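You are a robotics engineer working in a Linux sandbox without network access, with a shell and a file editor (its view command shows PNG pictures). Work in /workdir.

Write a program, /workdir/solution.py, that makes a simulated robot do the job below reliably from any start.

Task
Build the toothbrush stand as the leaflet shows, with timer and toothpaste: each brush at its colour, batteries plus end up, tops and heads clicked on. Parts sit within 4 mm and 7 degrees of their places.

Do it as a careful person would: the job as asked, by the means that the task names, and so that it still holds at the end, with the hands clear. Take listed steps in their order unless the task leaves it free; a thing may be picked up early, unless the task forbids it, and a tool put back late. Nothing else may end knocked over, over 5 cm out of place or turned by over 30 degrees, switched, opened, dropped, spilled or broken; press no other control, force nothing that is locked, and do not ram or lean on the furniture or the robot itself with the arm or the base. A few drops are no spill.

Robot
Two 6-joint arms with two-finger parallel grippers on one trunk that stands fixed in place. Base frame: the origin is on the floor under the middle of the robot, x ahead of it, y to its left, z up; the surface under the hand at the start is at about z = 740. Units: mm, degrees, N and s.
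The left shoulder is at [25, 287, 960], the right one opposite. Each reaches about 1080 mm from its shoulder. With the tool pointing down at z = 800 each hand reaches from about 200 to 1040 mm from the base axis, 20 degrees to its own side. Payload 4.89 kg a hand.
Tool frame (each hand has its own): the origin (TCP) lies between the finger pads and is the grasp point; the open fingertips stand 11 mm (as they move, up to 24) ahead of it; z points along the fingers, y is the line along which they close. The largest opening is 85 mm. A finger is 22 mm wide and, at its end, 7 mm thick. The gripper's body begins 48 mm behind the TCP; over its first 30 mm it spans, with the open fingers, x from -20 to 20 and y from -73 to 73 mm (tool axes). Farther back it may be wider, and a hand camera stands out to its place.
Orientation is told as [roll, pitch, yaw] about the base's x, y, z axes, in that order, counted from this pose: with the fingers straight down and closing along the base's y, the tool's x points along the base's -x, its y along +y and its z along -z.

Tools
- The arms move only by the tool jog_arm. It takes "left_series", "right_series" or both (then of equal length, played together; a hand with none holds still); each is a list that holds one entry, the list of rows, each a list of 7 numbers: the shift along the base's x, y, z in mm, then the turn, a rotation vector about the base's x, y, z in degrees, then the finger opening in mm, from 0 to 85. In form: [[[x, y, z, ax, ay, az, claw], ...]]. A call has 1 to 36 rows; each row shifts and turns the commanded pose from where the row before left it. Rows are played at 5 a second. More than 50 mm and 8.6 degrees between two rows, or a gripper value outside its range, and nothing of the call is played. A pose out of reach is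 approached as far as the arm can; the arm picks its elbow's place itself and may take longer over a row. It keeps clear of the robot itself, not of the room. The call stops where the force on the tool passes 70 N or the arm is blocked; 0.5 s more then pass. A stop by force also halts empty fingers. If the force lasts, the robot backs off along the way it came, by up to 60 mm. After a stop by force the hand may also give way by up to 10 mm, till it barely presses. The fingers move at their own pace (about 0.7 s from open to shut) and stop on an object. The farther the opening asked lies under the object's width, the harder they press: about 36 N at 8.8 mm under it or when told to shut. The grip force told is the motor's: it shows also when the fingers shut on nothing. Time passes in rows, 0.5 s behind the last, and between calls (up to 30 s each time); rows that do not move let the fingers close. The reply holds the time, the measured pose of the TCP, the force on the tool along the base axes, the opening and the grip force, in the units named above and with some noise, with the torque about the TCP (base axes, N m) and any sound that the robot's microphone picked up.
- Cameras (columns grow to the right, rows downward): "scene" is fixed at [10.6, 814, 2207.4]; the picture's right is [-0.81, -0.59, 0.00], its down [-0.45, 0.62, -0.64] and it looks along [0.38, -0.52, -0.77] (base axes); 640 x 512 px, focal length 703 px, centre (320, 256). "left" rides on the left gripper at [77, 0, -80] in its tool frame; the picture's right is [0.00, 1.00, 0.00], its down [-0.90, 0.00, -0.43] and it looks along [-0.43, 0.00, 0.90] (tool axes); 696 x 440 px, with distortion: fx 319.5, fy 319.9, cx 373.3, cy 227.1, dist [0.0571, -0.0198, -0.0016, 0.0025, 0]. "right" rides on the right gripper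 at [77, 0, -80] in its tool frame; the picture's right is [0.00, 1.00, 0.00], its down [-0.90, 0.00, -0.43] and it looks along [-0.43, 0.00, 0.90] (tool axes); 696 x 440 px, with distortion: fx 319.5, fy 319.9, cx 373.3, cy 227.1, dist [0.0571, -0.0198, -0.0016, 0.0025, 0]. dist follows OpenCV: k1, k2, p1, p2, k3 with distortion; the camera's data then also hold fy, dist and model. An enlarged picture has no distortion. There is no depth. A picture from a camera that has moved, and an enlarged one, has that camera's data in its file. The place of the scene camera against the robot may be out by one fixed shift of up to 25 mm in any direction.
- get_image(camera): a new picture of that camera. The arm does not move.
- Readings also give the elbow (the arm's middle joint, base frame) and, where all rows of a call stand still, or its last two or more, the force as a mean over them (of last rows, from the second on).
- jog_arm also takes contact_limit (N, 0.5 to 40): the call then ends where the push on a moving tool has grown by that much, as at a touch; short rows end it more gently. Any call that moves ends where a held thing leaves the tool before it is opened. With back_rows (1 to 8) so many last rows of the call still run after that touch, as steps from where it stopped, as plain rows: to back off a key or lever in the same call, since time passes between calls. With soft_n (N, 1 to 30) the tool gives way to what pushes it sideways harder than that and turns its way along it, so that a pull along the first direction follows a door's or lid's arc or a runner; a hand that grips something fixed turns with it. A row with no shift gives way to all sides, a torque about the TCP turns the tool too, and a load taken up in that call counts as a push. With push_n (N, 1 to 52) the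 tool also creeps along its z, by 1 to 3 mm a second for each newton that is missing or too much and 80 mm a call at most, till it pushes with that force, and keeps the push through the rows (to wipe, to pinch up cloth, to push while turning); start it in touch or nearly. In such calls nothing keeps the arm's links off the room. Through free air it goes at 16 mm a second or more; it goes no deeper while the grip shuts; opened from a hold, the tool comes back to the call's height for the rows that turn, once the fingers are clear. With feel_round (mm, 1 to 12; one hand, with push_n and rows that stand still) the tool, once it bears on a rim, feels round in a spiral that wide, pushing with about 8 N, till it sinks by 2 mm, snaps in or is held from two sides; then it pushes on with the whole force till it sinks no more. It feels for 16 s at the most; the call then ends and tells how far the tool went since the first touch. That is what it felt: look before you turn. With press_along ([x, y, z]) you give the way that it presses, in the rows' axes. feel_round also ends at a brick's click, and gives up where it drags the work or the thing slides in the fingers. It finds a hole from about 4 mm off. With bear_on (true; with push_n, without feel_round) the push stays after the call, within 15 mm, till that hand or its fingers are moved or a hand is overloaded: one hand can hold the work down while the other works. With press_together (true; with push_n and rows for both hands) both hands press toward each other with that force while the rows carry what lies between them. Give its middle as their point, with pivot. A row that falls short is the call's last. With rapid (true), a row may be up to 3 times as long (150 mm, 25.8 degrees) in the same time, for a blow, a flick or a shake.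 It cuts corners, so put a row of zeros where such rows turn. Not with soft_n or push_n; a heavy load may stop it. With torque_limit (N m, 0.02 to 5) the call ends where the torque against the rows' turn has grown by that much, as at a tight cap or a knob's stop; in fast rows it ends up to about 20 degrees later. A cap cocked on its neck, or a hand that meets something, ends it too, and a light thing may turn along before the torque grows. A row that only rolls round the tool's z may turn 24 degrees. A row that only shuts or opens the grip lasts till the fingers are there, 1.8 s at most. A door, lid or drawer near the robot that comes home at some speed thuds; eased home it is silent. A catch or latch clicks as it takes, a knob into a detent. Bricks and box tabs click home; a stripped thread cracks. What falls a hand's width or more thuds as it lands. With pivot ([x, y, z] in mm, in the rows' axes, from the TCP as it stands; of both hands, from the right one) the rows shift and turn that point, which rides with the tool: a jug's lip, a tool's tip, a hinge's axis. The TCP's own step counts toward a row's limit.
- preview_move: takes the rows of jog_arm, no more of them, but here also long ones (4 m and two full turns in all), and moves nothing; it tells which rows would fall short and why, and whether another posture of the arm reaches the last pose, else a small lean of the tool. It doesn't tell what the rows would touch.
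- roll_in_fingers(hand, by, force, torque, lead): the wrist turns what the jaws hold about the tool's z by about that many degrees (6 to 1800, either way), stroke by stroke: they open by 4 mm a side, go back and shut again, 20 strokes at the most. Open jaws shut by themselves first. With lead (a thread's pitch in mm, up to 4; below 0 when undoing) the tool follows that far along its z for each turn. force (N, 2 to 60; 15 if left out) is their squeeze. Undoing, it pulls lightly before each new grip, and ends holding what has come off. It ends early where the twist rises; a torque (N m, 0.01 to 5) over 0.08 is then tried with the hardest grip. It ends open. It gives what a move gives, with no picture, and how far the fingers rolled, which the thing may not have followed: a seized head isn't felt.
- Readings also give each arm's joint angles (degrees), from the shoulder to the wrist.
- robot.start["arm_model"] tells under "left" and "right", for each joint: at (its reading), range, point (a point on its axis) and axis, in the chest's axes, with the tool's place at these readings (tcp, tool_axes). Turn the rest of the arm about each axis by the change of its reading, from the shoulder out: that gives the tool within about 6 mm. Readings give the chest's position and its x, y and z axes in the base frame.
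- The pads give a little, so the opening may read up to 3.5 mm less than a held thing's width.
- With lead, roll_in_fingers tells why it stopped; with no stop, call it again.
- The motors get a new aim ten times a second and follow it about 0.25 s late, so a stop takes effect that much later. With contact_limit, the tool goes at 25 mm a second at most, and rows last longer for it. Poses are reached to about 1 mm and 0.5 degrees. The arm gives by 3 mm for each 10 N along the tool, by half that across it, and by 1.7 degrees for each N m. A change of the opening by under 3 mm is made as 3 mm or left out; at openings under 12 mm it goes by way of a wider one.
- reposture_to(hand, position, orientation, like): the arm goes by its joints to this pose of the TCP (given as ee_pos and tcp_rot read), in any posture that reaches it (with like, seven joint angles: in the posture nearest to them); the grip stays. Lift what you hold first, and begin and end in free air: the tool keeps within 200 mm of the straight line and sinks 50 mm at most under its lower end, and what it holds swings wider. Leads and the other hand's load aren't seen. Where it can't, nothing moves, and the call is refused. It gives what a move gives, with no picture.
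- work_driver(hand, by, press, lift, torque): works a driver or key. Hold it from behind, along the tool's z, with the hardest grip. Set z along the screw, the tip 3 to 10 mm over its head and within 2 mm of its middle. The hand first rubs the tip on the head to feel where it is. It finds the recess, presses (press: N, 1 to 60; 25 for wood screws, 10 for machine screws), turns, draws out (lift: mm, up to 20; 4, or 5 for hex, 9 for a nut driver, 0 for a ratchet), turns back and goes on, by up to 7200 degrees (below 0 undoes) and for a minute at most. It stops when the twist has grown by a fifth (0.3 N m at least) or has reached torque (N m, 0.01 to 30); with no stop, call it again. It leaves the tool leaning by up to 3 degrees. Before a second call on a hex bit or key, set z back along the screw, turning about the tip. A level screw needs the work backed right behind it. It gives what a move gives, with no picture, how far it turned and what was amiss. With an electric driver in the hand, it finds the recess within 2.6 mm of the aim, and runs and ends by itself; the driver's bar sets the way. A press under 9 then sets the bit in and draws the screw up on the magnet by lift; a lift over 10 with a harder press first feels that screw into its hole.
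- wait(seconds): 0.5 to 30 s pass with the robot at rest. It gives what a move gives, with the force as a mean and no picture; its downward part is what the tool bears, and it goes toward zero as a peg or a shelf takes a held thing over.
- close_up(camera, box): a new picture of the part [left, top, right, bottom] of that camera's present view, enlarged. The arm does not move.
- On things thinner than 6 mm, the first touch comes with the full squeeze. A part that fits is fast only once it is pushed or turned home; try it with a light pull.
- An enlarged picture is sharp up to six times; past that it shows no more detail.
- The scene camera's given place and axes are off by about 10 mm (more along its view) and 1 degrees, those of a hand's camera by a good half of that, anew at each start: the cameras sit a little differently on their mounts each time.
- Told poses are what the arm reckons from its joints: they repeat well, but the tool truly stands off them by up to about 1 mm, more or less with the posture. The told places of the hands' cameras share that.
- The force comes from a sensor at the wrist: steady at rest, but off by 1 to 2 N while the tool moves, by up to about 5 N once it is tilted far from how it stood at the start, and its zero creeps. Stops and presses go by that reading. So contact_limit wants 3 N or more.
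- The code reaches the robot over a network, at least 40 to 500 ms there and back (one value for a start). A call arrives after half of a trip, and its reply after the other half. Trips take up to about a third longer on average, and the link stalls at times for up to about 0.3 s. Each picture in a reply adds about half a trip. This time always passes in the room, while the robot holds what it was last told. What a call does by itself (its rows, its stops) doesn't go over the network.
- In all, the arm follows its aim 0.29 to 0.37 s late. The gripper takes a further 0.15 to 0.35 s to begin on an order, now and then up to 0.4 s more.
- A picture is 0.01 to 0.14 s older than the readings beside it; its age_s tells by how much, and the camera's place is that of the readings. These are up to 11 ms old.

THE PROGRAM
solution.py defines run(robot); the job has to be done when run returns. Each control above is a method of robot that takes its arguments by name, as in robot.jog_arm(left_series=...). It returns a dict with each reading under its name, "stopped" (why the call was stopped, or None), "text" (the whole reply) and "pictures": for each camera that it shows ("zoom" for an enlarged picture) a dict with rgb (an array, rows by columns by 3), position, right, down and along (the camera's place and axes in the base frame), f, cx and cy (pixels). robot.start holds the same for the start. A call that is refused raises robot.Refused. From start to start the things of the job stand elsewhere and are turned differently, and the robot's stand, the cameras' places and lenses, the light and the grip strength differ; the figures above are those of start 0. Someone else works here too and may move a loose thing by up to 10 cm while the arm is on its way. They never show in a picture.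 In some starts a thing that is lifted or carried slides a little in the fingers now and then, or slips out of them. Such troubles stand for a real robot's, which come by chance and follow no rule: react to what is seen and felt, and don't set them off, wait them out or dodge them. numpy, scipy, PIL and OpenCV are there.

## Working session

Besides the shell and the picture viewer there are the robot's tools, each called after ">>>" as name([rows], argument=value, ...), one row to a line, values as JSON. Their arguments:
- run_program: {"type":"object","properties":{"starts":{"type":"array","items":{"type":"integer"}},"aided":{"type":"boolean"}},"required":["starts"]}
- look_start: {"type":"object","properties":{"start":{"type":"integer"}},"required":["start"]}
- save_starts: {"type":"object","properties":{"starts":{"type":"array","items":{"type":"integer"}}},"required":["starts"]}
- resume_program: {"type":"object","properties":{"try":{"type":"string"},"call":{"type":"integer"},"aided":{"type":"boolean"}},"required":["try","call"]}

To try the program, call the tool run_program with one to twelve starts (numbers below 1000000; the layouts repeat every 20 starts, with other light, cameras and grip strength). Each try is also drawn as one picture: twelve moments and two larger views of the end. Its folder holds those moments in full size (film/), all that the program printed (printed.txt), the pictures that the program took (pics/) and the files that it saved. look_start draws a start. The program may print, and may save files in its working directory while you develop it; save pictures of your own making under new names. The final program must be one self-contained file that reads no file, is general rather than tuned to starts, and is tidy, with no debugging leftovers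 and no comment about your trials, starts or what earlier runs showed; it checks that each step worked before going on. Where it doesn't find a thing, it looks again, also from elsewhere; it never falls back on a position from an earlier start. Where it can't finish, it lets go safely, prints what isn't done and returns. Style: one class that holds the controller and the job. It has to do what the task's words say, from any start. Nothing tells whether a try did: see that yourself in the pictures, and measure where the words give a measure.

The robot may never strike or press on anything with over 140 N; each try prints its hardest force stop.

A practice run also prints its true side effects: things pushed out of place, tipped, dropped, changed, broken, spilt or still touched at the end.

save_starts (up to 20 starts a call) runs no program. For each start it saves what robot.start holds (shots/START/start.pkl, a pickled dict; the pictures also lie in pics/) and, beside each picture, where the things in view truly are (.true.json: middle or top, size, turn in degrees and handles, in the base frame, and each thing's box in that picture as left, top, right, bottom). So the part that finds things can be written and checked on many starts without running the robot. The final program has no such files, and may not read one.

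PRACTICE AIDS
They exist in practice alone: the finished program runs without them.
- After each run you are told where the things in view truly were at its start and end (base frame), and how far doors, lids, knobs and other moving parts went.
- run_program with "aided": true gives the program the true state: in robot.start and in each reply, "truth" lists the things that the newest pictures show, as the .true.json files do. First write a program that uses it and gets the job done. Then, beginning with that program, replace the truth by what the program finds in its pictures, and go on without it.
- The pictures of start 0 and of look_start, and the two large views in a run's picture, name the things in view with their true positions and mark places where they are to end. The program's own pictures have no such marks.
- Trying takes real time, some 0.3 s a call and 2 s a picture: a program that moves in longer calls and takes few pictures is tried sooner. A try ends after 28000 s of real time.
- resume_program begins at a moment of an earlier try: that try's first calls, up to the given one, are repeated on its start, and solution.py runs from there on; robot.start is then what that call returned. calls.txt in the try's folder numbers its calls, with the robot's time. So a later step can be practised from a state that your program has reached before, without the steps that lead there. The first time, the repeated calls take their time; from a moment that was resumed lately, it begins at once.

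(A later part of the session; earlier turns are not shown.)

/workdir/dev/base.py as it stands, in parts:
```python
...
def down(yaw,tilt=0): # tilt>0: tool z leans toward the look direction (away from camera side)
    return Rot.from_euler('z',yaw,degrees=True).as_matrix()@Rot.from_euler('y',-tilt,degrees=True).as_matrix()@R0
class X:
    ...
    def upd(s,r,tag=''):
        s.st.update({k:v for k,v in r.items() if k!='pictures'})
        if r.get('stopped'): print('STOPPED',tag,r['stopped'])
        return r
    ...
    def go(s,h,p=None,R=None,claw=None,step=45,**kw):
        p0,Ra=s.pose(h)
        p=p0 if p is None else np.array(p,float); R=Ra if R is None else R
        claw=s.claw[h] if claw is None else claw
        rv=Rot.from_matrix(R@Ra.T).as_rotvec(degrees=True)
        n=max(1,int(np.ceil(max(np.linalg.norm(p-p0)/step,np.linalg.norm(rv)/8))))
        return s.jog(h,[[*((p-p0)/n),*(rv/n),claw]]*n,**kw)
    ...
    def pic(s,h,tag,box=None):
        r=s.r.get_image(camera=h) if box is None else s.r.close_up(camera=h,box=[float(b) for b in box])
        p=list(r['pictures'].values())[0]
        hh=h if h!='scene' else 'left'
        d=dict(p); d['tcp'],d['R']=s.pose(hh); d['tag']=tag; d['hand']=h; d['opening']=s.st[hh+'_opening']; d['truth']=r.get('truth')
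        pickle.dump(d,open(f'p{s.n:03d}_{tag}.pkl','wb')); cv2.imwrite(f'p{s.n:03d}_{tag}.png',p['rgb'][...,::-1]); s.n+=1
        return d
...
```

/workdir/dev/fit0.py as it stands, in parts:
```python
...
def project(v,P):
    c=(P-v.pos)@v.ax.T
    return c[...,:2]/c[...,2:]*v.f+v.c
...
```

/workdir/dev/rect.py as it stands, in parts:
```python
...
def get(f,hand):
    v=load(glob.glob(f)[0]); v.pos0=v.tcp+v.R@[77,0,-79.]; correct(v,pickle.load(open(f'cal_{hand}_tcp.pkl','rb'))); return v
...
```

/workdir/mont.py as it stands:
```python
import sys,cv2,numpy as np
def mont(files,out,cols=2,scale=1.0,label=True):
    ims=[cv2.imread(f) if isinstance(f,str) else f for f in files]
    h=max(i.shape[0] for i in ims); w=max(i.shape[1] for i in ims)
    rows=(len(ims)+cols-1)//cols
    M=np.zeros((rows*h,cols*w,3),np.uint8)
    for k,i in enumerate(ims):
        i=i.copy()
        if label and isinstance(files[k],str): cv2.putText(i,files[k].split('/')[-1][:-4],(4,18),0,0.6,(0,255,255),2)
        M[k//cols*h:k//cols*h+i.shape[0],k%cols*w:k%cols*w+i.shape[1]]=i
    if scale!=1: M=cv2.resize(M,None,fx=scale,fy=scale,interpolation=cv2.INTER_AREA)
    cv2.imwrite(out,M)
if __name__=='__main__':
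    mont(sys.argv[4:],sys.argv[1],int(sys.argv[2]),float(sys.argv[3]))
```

View /workdir/pics/a.png

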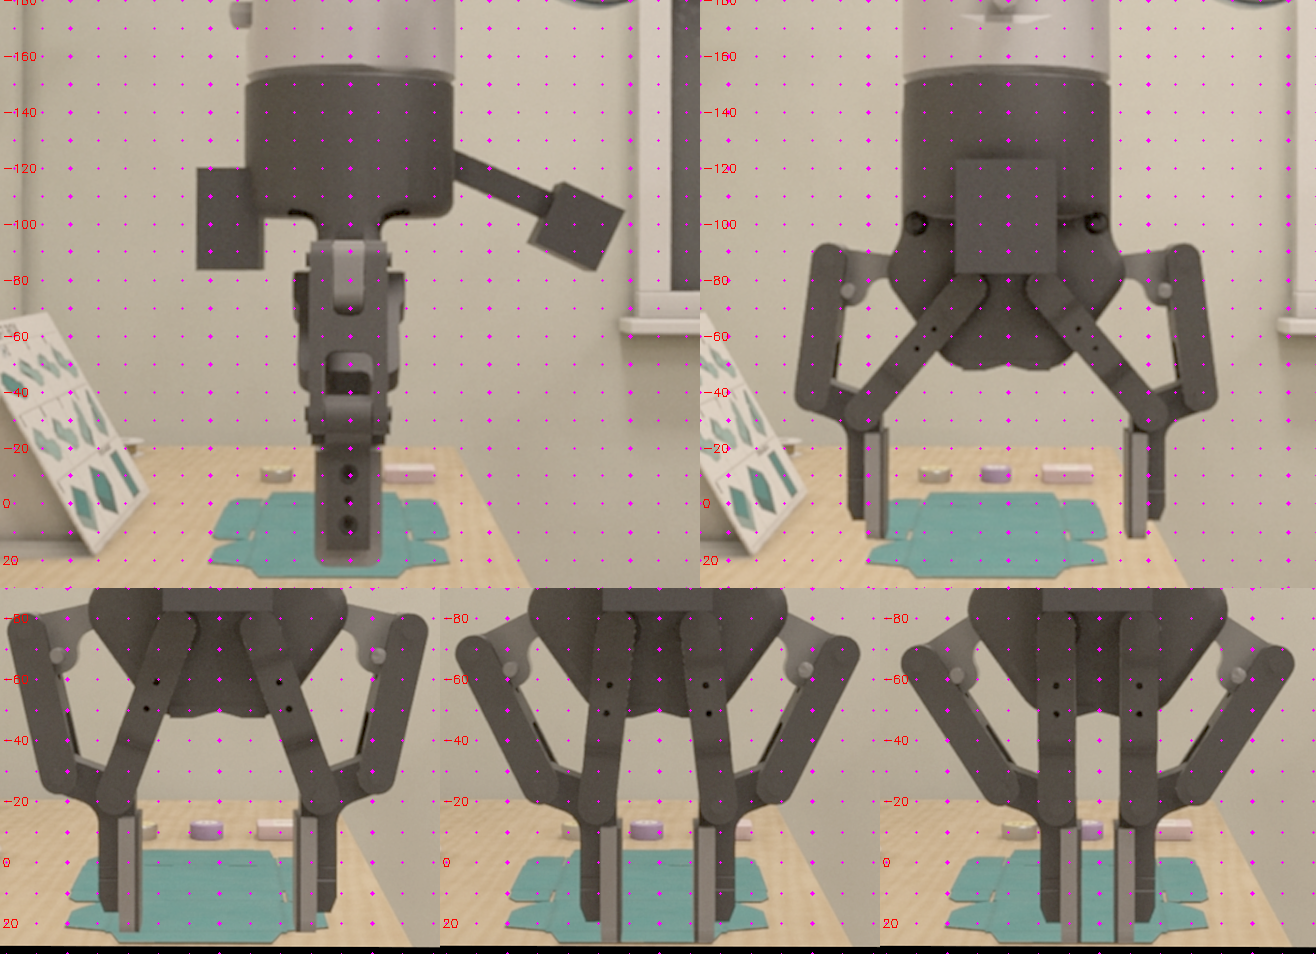

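View /workdir/pics/b.png

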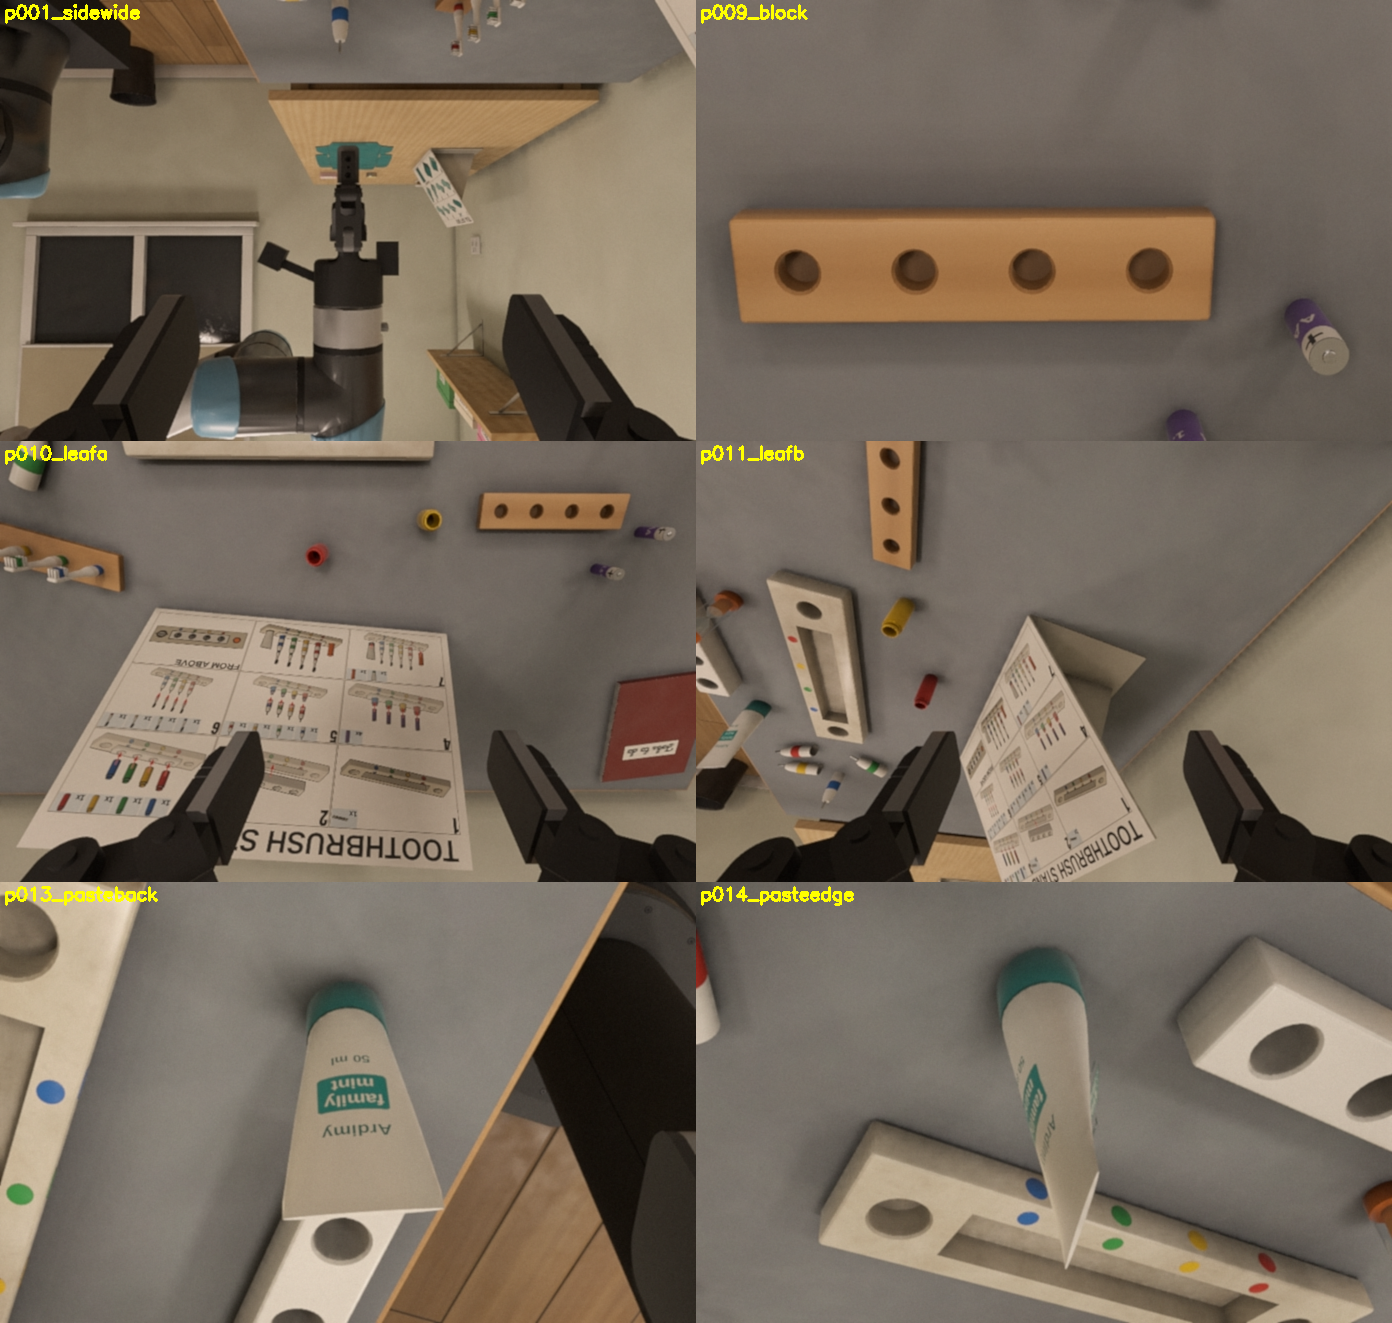

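```bash
cd /workdir/dev; cat > r3.py <<'E'
from rect import *
D='../runs/005_start7/'
def ray(v,u): d=np.r_[(np.array(u)-v.c)/v.f,1]@v.ax; return d/np.linalg.norm(d)
def onz(v,u,z): d=ray(v,u); return v.pos+d*(z-v.pos[2])/d[2]
def tri(*o):
    A=0;b=0
    for v,u in o:
        d=ray(v,u);M=np.eye(3)-np.outer(d,d);A=A+M;b=b+M@v.pos
    return np.linalg.solve(A,b)
a=get(D+'p*leafa.pkl','l'); b=get(D+'p*leafb.pkl','l')
print(onz(a,(157,167),740),onz(a,(446,193),740),tri((a,(446,193)),(b,(335,175))),tri((a,(472,428)),(b,(459,397))),onz(b,(450,218),740))
k=get(D+'p*block.pkl','l')
print('block',tri((a,(501,70)),(k,(101,271))),[onz(k,u,760) for u in((34,218),(520,216),(514,319),(46,321))])
print('book',[onz(a,u,748) for u in((617,241),(601,339))])
k=get(D+'p*rack.pkl','r'); s=4
xx,yy=np.meshgrid(np.arange(630,750,1/s),np.arange(-490,-260,1/s),indexing='ij')
u=project(k,np.stack([xx,yy,0*xx+752],-1)).astype(np.float32); im=cv2.remap(k.rgb[...,::-1],u[...,0],u[...,1],1); im[::40,::40]=(255,0,255)
from ba_model import *
E
sed -i '$d' r3.py; cat >> r3.py <<'E'
cv2.imwrite('../pics/a.png',im)
hsv=cv2.cvtColor(im,cv2.COLOR_BGR2HSV); m=((hsv[...,0]>8)&(hsv[...,0]<19)&(hsv[...,1]>100)).astype(np.uint8)
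c=max(cv2.findContours(m,0,1)[0],key=cv2.contourArea); r=cv2.minAreaRect(c); print('rack',r[0][1]/s+630,r[0][0]/s-490,np.array(r[1])/s,r[2])
# liner + depths
v=get('../runs/004_start7/p*lhole.pkl','l')
print('liner hole',[onz(v,u,772) for u in((265,223),(425,223),(345,146),(345,301),(90,228),(599,228),(345,334),(345,104))])
for z in (742,744,746,748): print(z,onz(v,(345,245),z))
v=get('../runs/004_start7/p*hole1.pkl','l')
print('hole1',[onz(v,u,766) for u in((369,324),(369,130),(100,366))], [onz(v,(369,313),z) for z in(765,764)])
for z in (744,746,748,750): print(z,onz(v,(369,276),z),onz(v,(60,320),z))
E
python3 r3.py
cd ..; cat > dev/e4.py <<'E'
def run(robot):
    x=X(robot); L,R='left','right'
    def look(h,c,yaw,tilt,tag):
        Rm=down(yaw,tilt)
        x.go(h,np.array(c)-Rm@np.array([77,0,-80.]),Rm); x.upd(robot.wait(seconds=0.5)); x.pic(h,tag,[0,0,696,440])
    x.go(R,[480,-520,1100],down(0))
    for c in ((400,60),(610,60),(610,360),(400,360)): look(L,[*c,1130],0,-10,'sl')
    x.go(L,[480,520,1100],down(0))
    for c in ((400,-460),(610,-460),(610,-200),(400,-200)): look(R,[*c,1130],0,-10,'sr')
    import json; json.dump(robot.start['truth'],open('truth.json','w'))
E
cat dev/base.py dev/e4.py > solution.py
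```

```text
[ 765.79 -259.53  740.  ] [805.59 161.68 740.  ] [806.13 160.18 744.83] [ 952.6   146.06 1004.41] [998.73 137.72 740.  ]
block [637.57 208.96 760.49] [array([617.06, 185.87, 760.  ]), array([617.47, 364.47, 760.  ]), array([656.88, 364.49, 760.  ]), array([656.55, 185.75, 760.  ])]
book [array([883.88, 441.44, 748.  ]), array([1091.06,  478.05,  748.  ])]
rack 691.2643699645996 -377.19344329833984 [179.09  51.5 ] 15.657389640808105
liner hole [array([378.27, -13.82, 772.  ]), array([378.37,  12.48, 772.  ]), array([365.61,  -0.64, 772.  ]), array([391.94,  -0.73, 772.  ]), array([379.  , -42.57, 772.  ]), array([379.34,  41.24, 772.  ]), array([397.95,  -0.75, 772.  ]), array([358.97,  -0.62, 772.  ])]
742 [391.65  -0.56 742.  ]
744 [391.01  -0.57 744.  ]
746 [390.38  -0.58 746.  ]
748 [389.74  -0.59 748.  ]
hole1 [array([557.12,  87.79, 766.  ]), array([528.91,  87.59, 766.  ]), array([563.68,  47.81, 766.  ])] [array([555.78,  87.8 , 765.  ]), array([556.14,  87.83, 764.  ])]
744 [556.98  88.23 744.  ] [564.45  37.33 744.  ]
746 [556.32  88.19 746.  ] [563.72  37.81 746.  ]
748 [555.67  88.14 748.  ] [562.99  38.29 748.  ]
750 [555.01  88.1  750.  ] [562.26  38.77 750.  ]
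```

>>> run_program(starts=[0,2,3,5,6,8,11,14,18,19], aided=true)

```text
start 0: the program ran to its end; ended at 30 s after 26 calls; force stops 0; side effects: none; picture: runs/006_start0/film.png
truly, at the start (base frame, mm): stone stand middle [695.0, -113.0, 753.0], turned 62.0 degrees; white liner middle [525.0, -223.0, 756.0], turned -92.0 degrees; red brush barrel middle [810.0, 176.0, 769.0], turned 23.0 degrees; brush battery middle [562.0, 144.0, 765.0], turned -78.0 degrees; yellow brush barrel middle [486.0, -49.0, 769.0], turned 40.0 degrees; brush battery middle [540.0, 74.0, 765.0], turned -106.0 degrees; green brush barrel middle [635.0, 174.0, 769.0], turned -92.0 degrees; brush battery middle [677.0, 164.0, 765.0], turned -66.0 degrees; blue brush barrel middle [890.0, 264.0, 769.0], turned -35.0 degrees; brush battery middle [620.0, 253.0, 765.0], turned -13.0 degrees; sand timer middle [584.0, 206.0, 782.0], turned -143.0 degrees; mint toothpaste middle [525.0, -445.0, 800.0], turned 151.0 degrees; red motor top middle [593.0, -391.0, 751.0], turned 89.0 degrees; red brush head middle [810.0, -526.0, 789.0], turned -71.0 degrees; yellow motor top middle [664.0, -637.0, 751.0], turned -134.0 degrees; yellow brush head middle [796.0, -484.0, 789.0], turned -71.0 degrees
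truly, at the end (base frame, mm): stone stand middle [695.0, -113.0, 753.0], turned 62.0 degrees; white liner middle [525.0, -223.0, 756.0], turned -92.0 degrees; red brush barrel middle [810.0, 176.0, 769.0], turned 23.0 degrees; brush battery middle [562.0, 144.0, 765.0], turned -78.0 degrees; yellow brush barrel middle [486.0, -49.0, 769.0], turned 40.0 degrees; brush battery middle [540.0, 74.0, 765.0], turned -106.0 degrees; green brush barrel middle [635.0, 174.0, 769.0], turned -92.0 degrees; brush battery middle [677.0, 164.0, 765.0], turned -66.0 degrees; blue brush barrel middle [890.0, 264.0, 769.0], turned -35.0 degrees; brush battery middle [620.0, 253.0, 765.0], turned -13.0 degrees; sand timer middle [584.0, 206.0, 782.0], turned -143.0 degrees; mint toothpaste middle [525.0, -445.0, 800.0], turned 151.0 degrees; red motor top middle [593.0, -391.0, 751.0], turned 89.0 degrees; red brush head middle [810.0, -526.0, 789.0], turned -71.0 degrees; yellow motor top middle [664.0, -637.0, 751.0], turned -134.0 degrees; yellow brush head middle [796.0, -484.0, 789.0], turned -71.0 degrees

start 2: the program ran to its end; ended at 40 s after 26 calls; force stops 0; side effects: none; picture: runs/006_start2/film.png
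truly, at the start (base frame, mm): stone stand middle [525.0, -99.0, 753.0], turned -91.0 degrees; white liner middle [425.0, -180.0, 756.0], turned 86.0 degrees; red brush barrel middle [654.0, 100.0, 769.0], turned 166.0 degrees; brush battery middle [601.0, 312.0, 765.0], turned 17.0 degrees; yellow brush barrel middle [659.0, 34.0, 769.0], turned 154.0 degrees; brush battery middle [603.0, -38.0, 765.0], turned 60.0 degrees; green brush barrel middle [494.0, 161.0, 769.0], turned -135.0 degrees; brush battery middle [838.0, 135.0, 765.0], turned 51.0 degrees; blue brush barrel middle [736.0, 55.0, 769.0], turned -165.0 degrees; brush battery middle [614.0, 273.0, 765.0], turned 110.0 degrees; sand timer middle [435.0, -30.0, 782.0], turned 161.0 degrees; mint toothpaste middle [498.0, -332.0, 800.0], turned 2.0 degrees; red motor top middle [600.0, -316.0, 781.0], turned -91.0 degrees; red brush head middle [727.0, -531.0, 789.0], turned -82.0 degrees; yellow motor top middle [590.0, -622.0, 751.0], turned -122.0 degrees; yellow brush head middle [721.0, -488.0, 789.0], turned -82.0 degrees
truly, at the end (base frame, mm): stone stand middle [525.0, -99.0, 753.0], turned -91.0 degrees; white liner middle [425.0, -180.0, 756.0], turned 86.0 degrees; red brush barrel middle [654.0, 100.0, 769.0], turned 166.0 degrees; brush battery middle [601.0, 312.0, 765.0], turned 17.0 degrees; yellow brush barrel middle [659.0, 34.0, 769.0], turned 154.0 degrees; brush battery middle [603.0, -38.0, 765.0], turned 60.0 degrees; green brush barrel middle [494.0, 161.0, 769.0], turned -135.0 degrees; brush battery middle [838.0, 135.0, 765.0], turned 51.0 degrees; blue brush barrel middle [736.0, 55.0, 769.0], turned -165.0 degrees; brush battery middle [614.0, 273.0, 765.0], turned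 110.0 degrees; sand timer middle [435.0, -30.0, 782.0], turned 161.0 degrees; mint toothpaste middle [498.0, -332.0, 800.0], turned 2.0 degrees; red motor top middle [600.0, -316.0, 781.0], turned -91.0 degrees; red brush head middle [727.0, -531.0, 789.0], turned -82.0 degrees; yellow motor top middle [590.0, -622.0, 751.0], turned -122.0 degrees; yellow brush head middle [721.0, -488.0, 789.0], turned -82.0 degrees

start 3: the program ran to its end; ended at 42 s after 26 calls; force stops 0; side effects: none; picture: runs/006_start3/film.png
truly, at the start (base frame, mm): stone stand middle [573.0, -5.0, 753.0], turned -45.0 degrees; white liner middle [363.0, -76.0, 756.0], turned -93.0 degrees; red brush barrel middle [372.0, 273.0, 769.0], turned 22.0 degrees; brush battery middle [624.0, 520.0, 765.0], turned -13.0 degrees; yellow brush barrel middle [537.0, 218.0, 769.0], turned -8.0 degrees; brush battery middle [584.0, 176.0, 765.0], turned -87.0 degrees; green brush barrel middle [338.0, 177.0, 769.0], turned -12.0 degrees; brush battery middle [597.0, 481.0, 765.0], turned -49.0 degrees; blue brush barrel middle [323.0, 370.0, 769.0], turned 120.0 degrees; brush battery middle [445.0, 281.0, 765.0], turned 14.0 degrees; sand timer middle [397.0, 201.0, 782.0], turned 92.0 degrees; mint toothpaste middle [323.0, -314.0, 800.0], turned -31.0 degrees; red motor top middle [580.0, -348.0, 751.0], turned 23.0 degrees; red brush head middle [690.0, -381.0, 789.0], turned -83.0 degrees; yellow motor top middle [530.0, -510.0, 751.0], turned -95.0 degrees; yellow brush head middle [685.0, -337.0, 789.0], turned -83.0 degrees
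truly, at the end (base frame, mm): stone stand middle [573.0, -5.0, 753.0], turned -45.0 degrees; white liner middle [363.0, -76.0, 756.0], turned -93.0 degrees; red brush barrel middle [372.0, 273.0, 769.0], turned 22.0 degrees; brush battery middle [624.0, 520.0, 765.0], turned -13.0 degrees; yellow brush barrel middle [537.0, 218.0, 769.0], turned -8.0 degrees; brush battery middle [584.0, 176.0, 765.0], turned -87.0 degrees; green brush barrel middle [338.0, 177.0, 769.0], turned -12.0 degrees; brush battery middle [597.0, 481.0, 765.0], turned -49.0 degrees; blue brush barrel middle [323.0, 370.0, 769.0], turned 120.0 degrees; brush battery middle [445.0, 281.0, 765.0], turned 14.0 degrees; sand timer middle [397.0, 201.0, 782.0], turned 92.0 degrees; mint toothpaste middle [323.0, -314.0, 800.0], turned -31.0 degrees; red motor top middle [580.0, -348.0, 751.0], turned 23.0 degrees; red brush head middle [690.0, -381.0, 789.0], turned -83.0 degrees; yellow motor top middle [530.0, -510.0, 751.0], turned -95.0 degrees; yellow brush head middle [685.0, -337.0, 789.0], turned -83.0 degrees

start 5: the program ran to its end; ended at 32 s after 26 calls; force stops 0; side effects: none; picture: runs/006_start5/film.png
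truly, at the start (base frame, mm): stone stand middle [633.0, -86.0, 753.0], turned 91.0 degrees; white liner middle [518.0, -219.0, 756.0], turned -96.0 degrees; red brush barrel middle [789.0, 18.0, 769.0], turned -46.0 degrees; brush battery middle [785.0, 108.0, 765.0], turned 152.0 degrees; yellow brush barrel middle [848.0, 20.0, 769.0], turned -143.0 degrees; brush battery middle [771.0, 58.0, 765.0], turned 94.0 degrees; green brush barrel middle [515.0, 144.0, 769.0], turned 173.0 degrees; brush battery middle [613.0, 211.0, 765.0], turned 160.0 degrees; blue brush barrel middle [673.0, 229.0, 769.0], turned -136.0 degrees; brush battery middle [488.0, -64.0, 765.0], turned 61.0 degrees; sand timer middle [559.0, 149.0, 782.0], turned -172.0 degrees; mint toothpaste middle [508.0, -390.0, 800.0], turned 97.0 degrees; red motor top middle [641.0, -481.0, 751.0], turned -62.0 degrees; red brush head middle [718.0, -483.0, 789.0], turned -121.0 degrees; yellow motor top middle [587.0, -582.0, 751.0], turned -101.0 degrees; yellow brush head middle [741.0, -445.0, 789.0], turned -121.0 degrees
truly, at the end (base frame, mm): stone stand middle [633.0, -86.0, 753.0], turned 91.0 degrees; white liner middle [518.0, -219.0, 756.0], turned -96.0 degrees; red brush barrel middle [789.0, 18.0, 769.0], turned -46.0 degrees; brush battery middle [785.0, 108.0, 765.0], turned 152.0 degrees; yellow brush barrel middle [848.0, 20.0, 769.0], turned -143.0 degrees; brush battery middle [771.0, 58.0, 765.0], turned 94.0 degrees; green brush barrel middle [515.0, 144.0, 769.0], turned 173.0 degrees; brush battery middle [613.0, 211.0, 765.0], turned 160.0 degrees; blue brush barrel middle [673.0, 229.0, 769.0], turned -136.0 degrees; brush battery middle [488.0, -64.0, 765.0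], turned 61.0 degrees; sand timer middle [559.0, 149.0, 782.0], turned -172.0 degrees; mint toothpaste middle [508.0, -390.0, 800.0], turned 97.0 degrees; red motor top middle [641.0, -481.0, 751.0], turned -62.0 degrees; yellow motor top middle [587.0, -582.0, 751.0], turned -101.0 degrees; green motor top middle [677.0, -302.0, 751.0], turned -174.0 degrees; green brush head middle [763.0, -407.0, 789.0], turned -121.0 degrees

start 6: the program ran to its end; ended at 27 s after 26 calls; force stops 0; side effects: none; picture: runs/006_start6/film.png
truly, at the start (base frame, mm): stone stand middle [631.0, 38.0, 753.0], turned -69.0 degrees; white liner middle [468.0, -50.0, 756.0], turned -89.0 degrees; red brush barrel middle [736.0, 447.0, 769.0], turned -30.0 degrees; brush battery middle [443.0, 508.0, 765.0], turned 86.0 degrees; yellow brush barrel middle [767.0, 165.0, 769.0], turned 121.0 degrees; brush battery middle [523.0, 376.0, 765.0], turned -75.0 degrees; green brush barrel middle [581.0, 404.0, 769.0], turned -48.0 degrees; brush battery middle [492.0, 132.0, 765.0], turned 38.0 degrees; blue brush barrel middle [428.0, 369.0, 769.0], turned 73.0 degrees; brush battery middle [768.0, 52.0, 765.0], turned -11.0 degrees; sand timer middle [497.0, 210.0, 782.0], turned 144.0 degrees; mint toothpaste middle [461.0, -306.0, 800.0], turned 123.0 degrees; red motor top middle [609.0, -313.0, 781.0], turned -94.0 degrees; red brush head middle [694.0, -392.0, 789.0], turned -124.0 degrees; yellow motor top middle [617.0, -502.0, 751.0], turned -100.0 degrees; yellow brush head middle [718.0, -356.0, 789.0], turned -124.0 degrees
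truly, at the end (base frame, mm): stone stand middle [631.0, 38.0, 753.0], turned -69.0 degrees; white liner middle [468.0, -50.0, 756.0], turned -89.0 degrees; red brush barrel middle [736.0, 447.0, 769.0], turned -30.0 degrees; brush battery middle [443.0, 508.0, 765.0], turned 86.0 degrees; yellow brush barrel middle [767.0, 165.0, 769.0], turned 121.0 degrees; brush battery middle [523.0, 376.0, 765.0], turned -75.0 degrees; green brush barrel middle [581.0, 404.0, 769.0], turned -48.0 degrees; brush battery middle [492.0, 132.0, 765.0], turned 38.0 degrees; blue brush barrel middle [428.0, 369.0, 769.0], turned 73.0 degrees; brush battery middle [768.0, 52.0, 765.0], turned -11.0 degrees; sand timer middle [497.0, 210.0, 782.0], turned 144.0 degrees; mint toothpaste middle [461.0, -306.0, 800.0], turned 123.0 degrees; red motor top middle [609.0, -313.0, 781.0], turned -94.0 degrees; red brush head middle [694.0, -392.0, 789.0], turned -124.0 degrees; yellow motor top middle [617.0, -502.0, 751.0], turned -100.0 degrees; yellow brush head middle [718.0, -356.0, 789.0], turned -124.0 degrees

start 8: the program ran to its end; ended at 39 s after 26 calls; force stops 0; side effects: none; picture: runs/006_start8/film.png
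truly, at the start (base frame, mm): stone stand middle [537.0, 38.0, 753.0], turned -85.0 degrees; white liner middle [419.0, -182.0, 756.0], turned 92.0 degrees; red brush barrel middle [488.0, 253.0, 769.0], turned 170.0 degrees; brush battery middle [692.0, 362.0, 765.0], turned 166.0 degrees; yellow brush barrel middle [579.0, 484.0, 769.0], turned 122.0 degrees; brush battery middle [533.0, 391.0, 765.0], turned -143.0 degrees; green brush barrel middle [417.0, 172.0, 769.0], turned 106.0 degrees; brush battery middle [449.0, 391.0, 765.0], turned -159.0 degrees; blue brush barrel middle [663.0, 202.0, 769.0], turned -25.0 degrees; brush battery middle [656.0, -36.0, 765.0], turned 57.0 degrees; sand timer middle [401.0, 111.0, 782.0], turned -84.0 degrees; mint toothpaste middle [362.0, -233.0, 800.0], turned -81.0 degrees; red motor top middle [538.0, -315.0, 751.0], turned 170.0 degrees; red brush head middle [621.0, -345.0, 789.0], turned -91.0 degrees; yellow motor top middle [522.0, -457.0, 751.0], turned -41.0 degrees; yellow brush head middle [622.0, -301.0, 789.0], turned -91.0 degrees
truly, at the end (base frame, mm): stone stand middle [537.0, 38.0, 753.0], turned -85.0 degrees; white liner middle [419.0, -182.0, 756.0], turned 92.0 degrees; red brush barrel middle [488.0, 253.0, 769.0], turned 170.0 degrees; brush battery middle [692.0, 362.0, 765.0], turned 166.0 degrees; yellow brush barrel middle [579.0, 484.0, 769.0], turned 122.0 degrees; brush battery middle [533.0, 391.0, 765.0], turned -143.0 degrees; green brush barrel middle [417.0, 172.0, 769.0], turned 106.0 degrees; brush battery middle [449.0, 391.0, 765.0], turned -159.0 degrees; blue brush barrel middle [663.0, 202.0, 769.0], turned -25.0 degrees; brush battery middle [656.0, -36.0, 765.0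], turned 57.0 degrees; sand timer middle [401.0, 111.0, 782.0], turned -84.0 degrees; mint toothpaste middle [362.0, -233.0, 800.0], turned -81.0 degrees; red motor top middle [538.0, -315.0, 751.0], turned 170.0 degrees; red brush head middle [621.0, -345.0, 789.0], turned -91.0 degrees; yellow motor top middle [522.0, -457.0, 751.0], turned -41.0 degrees; yellow brush head middle [622.0, -301.0, 789.0], turned -91.0 degrees

start 11: the program ran to its end; ended at 28 s after 26 calls; force stops 0; side effects: none; picture: runs/006_start11/film.png
truly, at the start (base frame, mm): stone stand middle [632.0, -98.0, 753.0], turned -92.0 degrees; white liner middle [748.0, 45.0, 756.0], turned 92.0 degrees; red brush barrel middle [886.0, 401.0, 769.0], turned 97.0 degrees; brush battery middle [604.0, 167.0, 765.0], turned -134.0 degrees; yellow brush barrel middle [525.0, 17.0, 769.0], turned 95.0 degrees; brush battery middle [825.0, 51.0, 765.0], turned 161.0 degrees; green brush barrel middle [518.0, 263.0, 769.0], turned 25.0 degrees; brush battery middle [642.0, 311.0, 765.0], turned 155.0 degrees; blue brush barrel middle [513.0, 448.0, 769.0], turned -107.0 degrees; brush battery middle [831.0, 0.0, 765.0], turned -81.0 degrees; sand timer middle [518.0, 178.0, 782.0], turned -141.0 degrees; mint toothpaste middle [536.0, -243.0, 800.0], turned -121.0 degrees; red motor top middle [504.0, -379.0, 751.0], turned -167.0 degrees; red brush head middle [754.0, -473.0, 789.0], turned -95.0 degrees; yellow motor top middle [660.0, -495.0, 751.0], turned -108.0 degrees; yellow brush head middle [758.0, -430.0, 789.0], turned -95.0 degrees
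truly, at the end (base frame, mm): stone stand middle [632.0, -98.0, 753.0], turned -92.0 degrees; white liner middle [748.0, 45.0, 756.0], turned 92.0 degrees; red brush barrel middle [886.0, 401.0, 769.0], turned 97.0 degrees; brush battery middle [604.0, 167.0, 765.0], turned -134.0 degrees; yellow brush barrel middle [525.0, 17.0, 769.0], turned 95.0 degrees; brush battery middle [825.0, 51.0, 765.0], turned 161.0 degrees; green brush barrel middle [518.0, 263.0, 769.0], turned 25.0 degrees; brush battery middle [642.0, 311.0, 765.0], turned 155.0 degrees; blue brush barrel middle [513.0, 448.0, 769.0], turned -107.0 degrees; brush battery middle [831.0, 0.0, 765.0], turned -81.0 degrees; sand timer middle [518.0, 178.0, 782.0], turned -141.0 degrees; mint toothpaste middle [536.0, -243.0, 800.0], turned -121.0 degrees; red motor top middle [504.0, -379.0, 751.0], turned -167.0 degrees; red brush head middle [754.0, -473.0, 789.0], turned -95.0 degrees; yellow motor top middle [660.0, -495.0, 751.0], turned -108.0 degrees; yellow brush head middle [758.0, -430.0, 789.0], turned -95.0 degrees

start 14: the program ran to its end; ended at 32 s after 26 calls; force stops 0; side effects: none; picture: runs/006_start14/film.png
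truly, at the start (base frame, mm): stone stand middle [573.0, 47.0, 753.0], turned -96.0 degrees; white liner middle [440.0, -7.0, 756.0], turned -71.0 degrees; red brush barrel middle [469.0, 210.0, 769.0], turned 11.0 degrees; brush battery middle [384.0, 198.0, 765.0], turned -107.0 degrees; yellow brush barrel middle [613.0, 499.0, 769.0], turned 109.0 degrees; brush battery middle [392.0, 301.0, 765.0], turned 144.0 degrees; green brush barrel middle [513.0, 519.0, 769.0], turned -62.0 degrees; brush battery middle [661.0, 168.0, 765.0], turned 88.0 degrees; blue brush barrel middle [725.0, 440.0, 769.0], turned -74.0 degrees; brush battery middle [672.0, 204.0, 765.0], turned 17.0 degrees; sand timer middle [468.0, 315.0, 782.0], turned -11.0 degrees; mint toothpaste middle [377.0, -245.0, 800.0], turned 9.0 degrees; red motor top middle [488.0, -296.0, 751.0], turned -49.0 degrees; red brush head middle [673.0, -339.0, 789.0], turned -78.0 degrees; yellow motor top middle [471.0, -392.0, 751.0], turned 165.0 degrees; yellow brush head middle [664.0, -295.0, 789.0], turned -78.0 degrees
truly, at the end (base frame, mm): stone stand middle [573.0, 47.0, 753.0], turned -96.0 degrees; white liner middle [440.0, -7.0, 756.0], turned -71.0 degrees; red brush barrel middle [469.0, 210.0, 769.0], turned 11.0 degrees; brush battery middle [384.0, 198.0, 765.0], turned -107.0 degrees; yellow brush barrel middle [613.0, 499.0, 769.0], turned 109.0 degrees; brush battery middle [392.0, 301.0, 765.0], turned 144.0 degrees; green brush barrel middle [513.0, 519.0, 769.0], turned -62.0 degrees; brush battery middle [661.0, 168.0, 765.0], turned 88.0 degrees; blue brush barrel middle [725.0, 440.0, 769.0], turned -74.0 degrees; brush battery middle [672.0, 204.0, 765.0], turned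 17.0 degrees; sand timer middle [468.0, 315.0, 782.0], turned -11.0 degrees; mint toothpaste middle [377.0, -245.0, 800.0], turned 9.0 degrees; red motor top middle [488.0, -296.0, 751.0], turned -49.0 degrees; red brush head middle [673.0, -339.0, 789.0], turned -78.0 degrees; yellow motor top middle [471.0, -392.0, 751.0], turned 165.0 degrees; yellow brush head middle [664.0, -295.0, 789.0], turned -78.0 degrees

start 18: the program ran to its end; ended at 40 s after 26 calls; force stops 0; side effects: none; picture: runs/006_start18/film.png
truly, at the start (base frame, mm): stone stand middle [573.0, -29.0, 753.0], turned -95.0 degrees; white liner middle [424.0, -83.0, 756.0], turned -72.0 degrees; red brush barrel middle [467.0, 128.0, 769.0], turned 69.0 degrees; brush battery middle [380.0, 99.0, 765.0], turned -172.0 degrees; yellow brush barrel middle [544.0, 183.0, 769.0], turned 125.0 degrees; brush battery middle [738.0, 67.0, 765.0], turned 91.0 degrees; green brush barrel middle [415.0, 187.0, 769.0], turned 83.0 degrees; brush battery middle [746.0, 11.0, 765.0], turned 136.0 degrees; blue brush barrel middle [756.0, 231.0, 769.0], turned -118.0 degrees; brush battery middle [517.0, 355.0, 765.0], turned 42.0 degrees; sand timer middle [367.0, 333.0, 782.0], turned -129.0 degrees; mint toothpaste middle [409.0, -241.0, 800.0], turned 148.0 degrees; red motor top middle [499.0, -337.0, 751.0], turned 30.0 degrees; red brush head middle [674.0, -429.0, 789.0], turned -91.0 degrees; yellow motor top middle [537.0, -498.0, 751.0], turned 175.0 degrees; yellow brush head middle [675.0, -385.0, 789.0], turned -91.0 degrees
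truly, at the end (base frame, mm): stone stand middle [573.0, -29.0, 753.0], turned -95.0 degrees; white liner middle [424.0, -83.0, 756.0], turned -72.0 degrees; red brush barrel middle [467.0, 128.0, 769.0], turned 69.0 degrees; brush battery middle [380.0, 99.0, 765.0], turned -172.0 degrees; yellow brush barrel middle [544.0, 183.0, 769.0], turned 125.0 degrees; brush battery middle [738.0, 67.0, 765.0], turned 91.0 degrees; green brush barrel middle [415.0, 187.0, 769.0], turned 83.0 degrees; brush battery middle [746.0, 11.0, 765.0], turned 136.0 degrees; blue brush barrel middle [756.0, 231.0, 769.0], turned -118.0 degrees; brush battery middle [517.0, 355.0, 765.0], turned 42.0 degrees; sand timer middle [367.0, 333.0, 782.0], turned -129.0 degrees; mint toothpaste middle [409.0, -241.0, 800.0], turned 148.0 degrees; red motor top middle [499.0, -337.0, 751.0], turned 30.0 degrees; red brush head middle [674.0, -429.0, 789.0], turned -91.0 degrees; yellow motor top middle [537.0, -498.0, 751.0], turned 175.0 degrees; green motor top middle [582.0, -282.0, 751.0], turned 175.0 degrees

start 19: the program ran to its end; ended at 32 s after 26 calls; force stops 0; side effects: none; picture: runs/006_start19/film.png
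truly, at the start (base frame, mm): stone stand middle [680.0, -149.0, 753.0], turned 93.0 degrees; white liner middle [505.0, -210.0, 756.0], turned 102.0 degrees; red brush barrel middle [502.0, -61.0, 769.0], turned 149.0 degrees; brush battery middle [699.0, 342.0, 765.0], turned -96.0 degrees; yellow brush barrel middle [579.0, 137.0, 769.0], turned 155.0 degrees; brush battery middle [585.0, 221.0, 765.0], turned -146.0 degrees; green brush barrel middle [816.0, -146.0, 769.0], turned -84.0 degrees; brush battery middle [759.0, 103.0, 765.0], turned -113.0 degrees; blue brush barrel middle [779.0, -99.0, 769.0], turned -163.0 degrees; brush battery middle [581.0, 75.0, 765.0], turned -81.0 degrees; sand timer middle [519.0, 19.0, 782.0], turned -78.0 degrees; mint toothpaste middle [434.0, -421.0, 800.0], turned 3.0 degrees; red motor top middle [604.0, -479.0, 751.0], turned -159.0 degrees; red brush head middle [750.0, -555.0, 789.0], turned -103.0 degrees; yellow motor top middle [514.0, -561.0, 751.0], turned 11.0 degrees; yellow brush head middle [761.0, -512.0, 789.0], turned -103.0 degrees
truly, at the end (base frame, mm): stone stand middle [680.0, -149.0, 753.0], turned 93.0 degrees; white liner middle [505.0, -210.0, 756.0], turned 102.0 degrees; red brush barrel middle [502.0, -61.0, 769.0], turned 149.0 degrees; brush battery middle [699.0, 342.0, 765.0], turned -96.0 degrees; yellow brush barrel middle [579.0, 137.0, 769.0], turned 155.0 degrees; brush battery middle [585.0, 221.0, 765.0], turned -146.0 degrees; green brush barrel middle [816.0, -146.0, 769.0], turned -84.0 degrees; brush battery middle [759.0, 103.0, 765.0], turned -113.0 degrees; blue brush barrel middle [779.0, -99.0, 769.0], turned -163.0 degrees; brush battery middle [581.0, 75.0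, 765.0], turned -81.0 degrees; sand timer middle [519.0, 19.0, 782.0], turned -78.0 degrees; mint toothpaste middle [434.0, -421.0, 800.0], turned 3.0 degrees; red motor top middle [604.0, -479.0, 751.0], turned -159.0 degrees; red brush head middle [750.0, -555.0, 789.0], turned -103.0 degrees; yellow motor top middle [514.0, -561.0, 751.0], turned 11.0 degrees; yellow brush head middle [761.0, -512.0, 789.0], turned -103.0 degrees
```

```bash
cd /workdir; ls runs; python3 mont.py pics/a.png 3 0.67 $(for d in $(ls -d runs/* | tail -10); do echo $d/p003_sl.png; done | head -6) $(for d in $(ls -d runs/* | tail -10); do echo $d/p004_sr.png; done | tail -6)
```

```text
002_start7
003_start7
004_start7
005_start7
006_start0
006_start11
006_start14
006_start18
006_start19
006_start2
006_start3
006_start5
006_start6
006_start8
```

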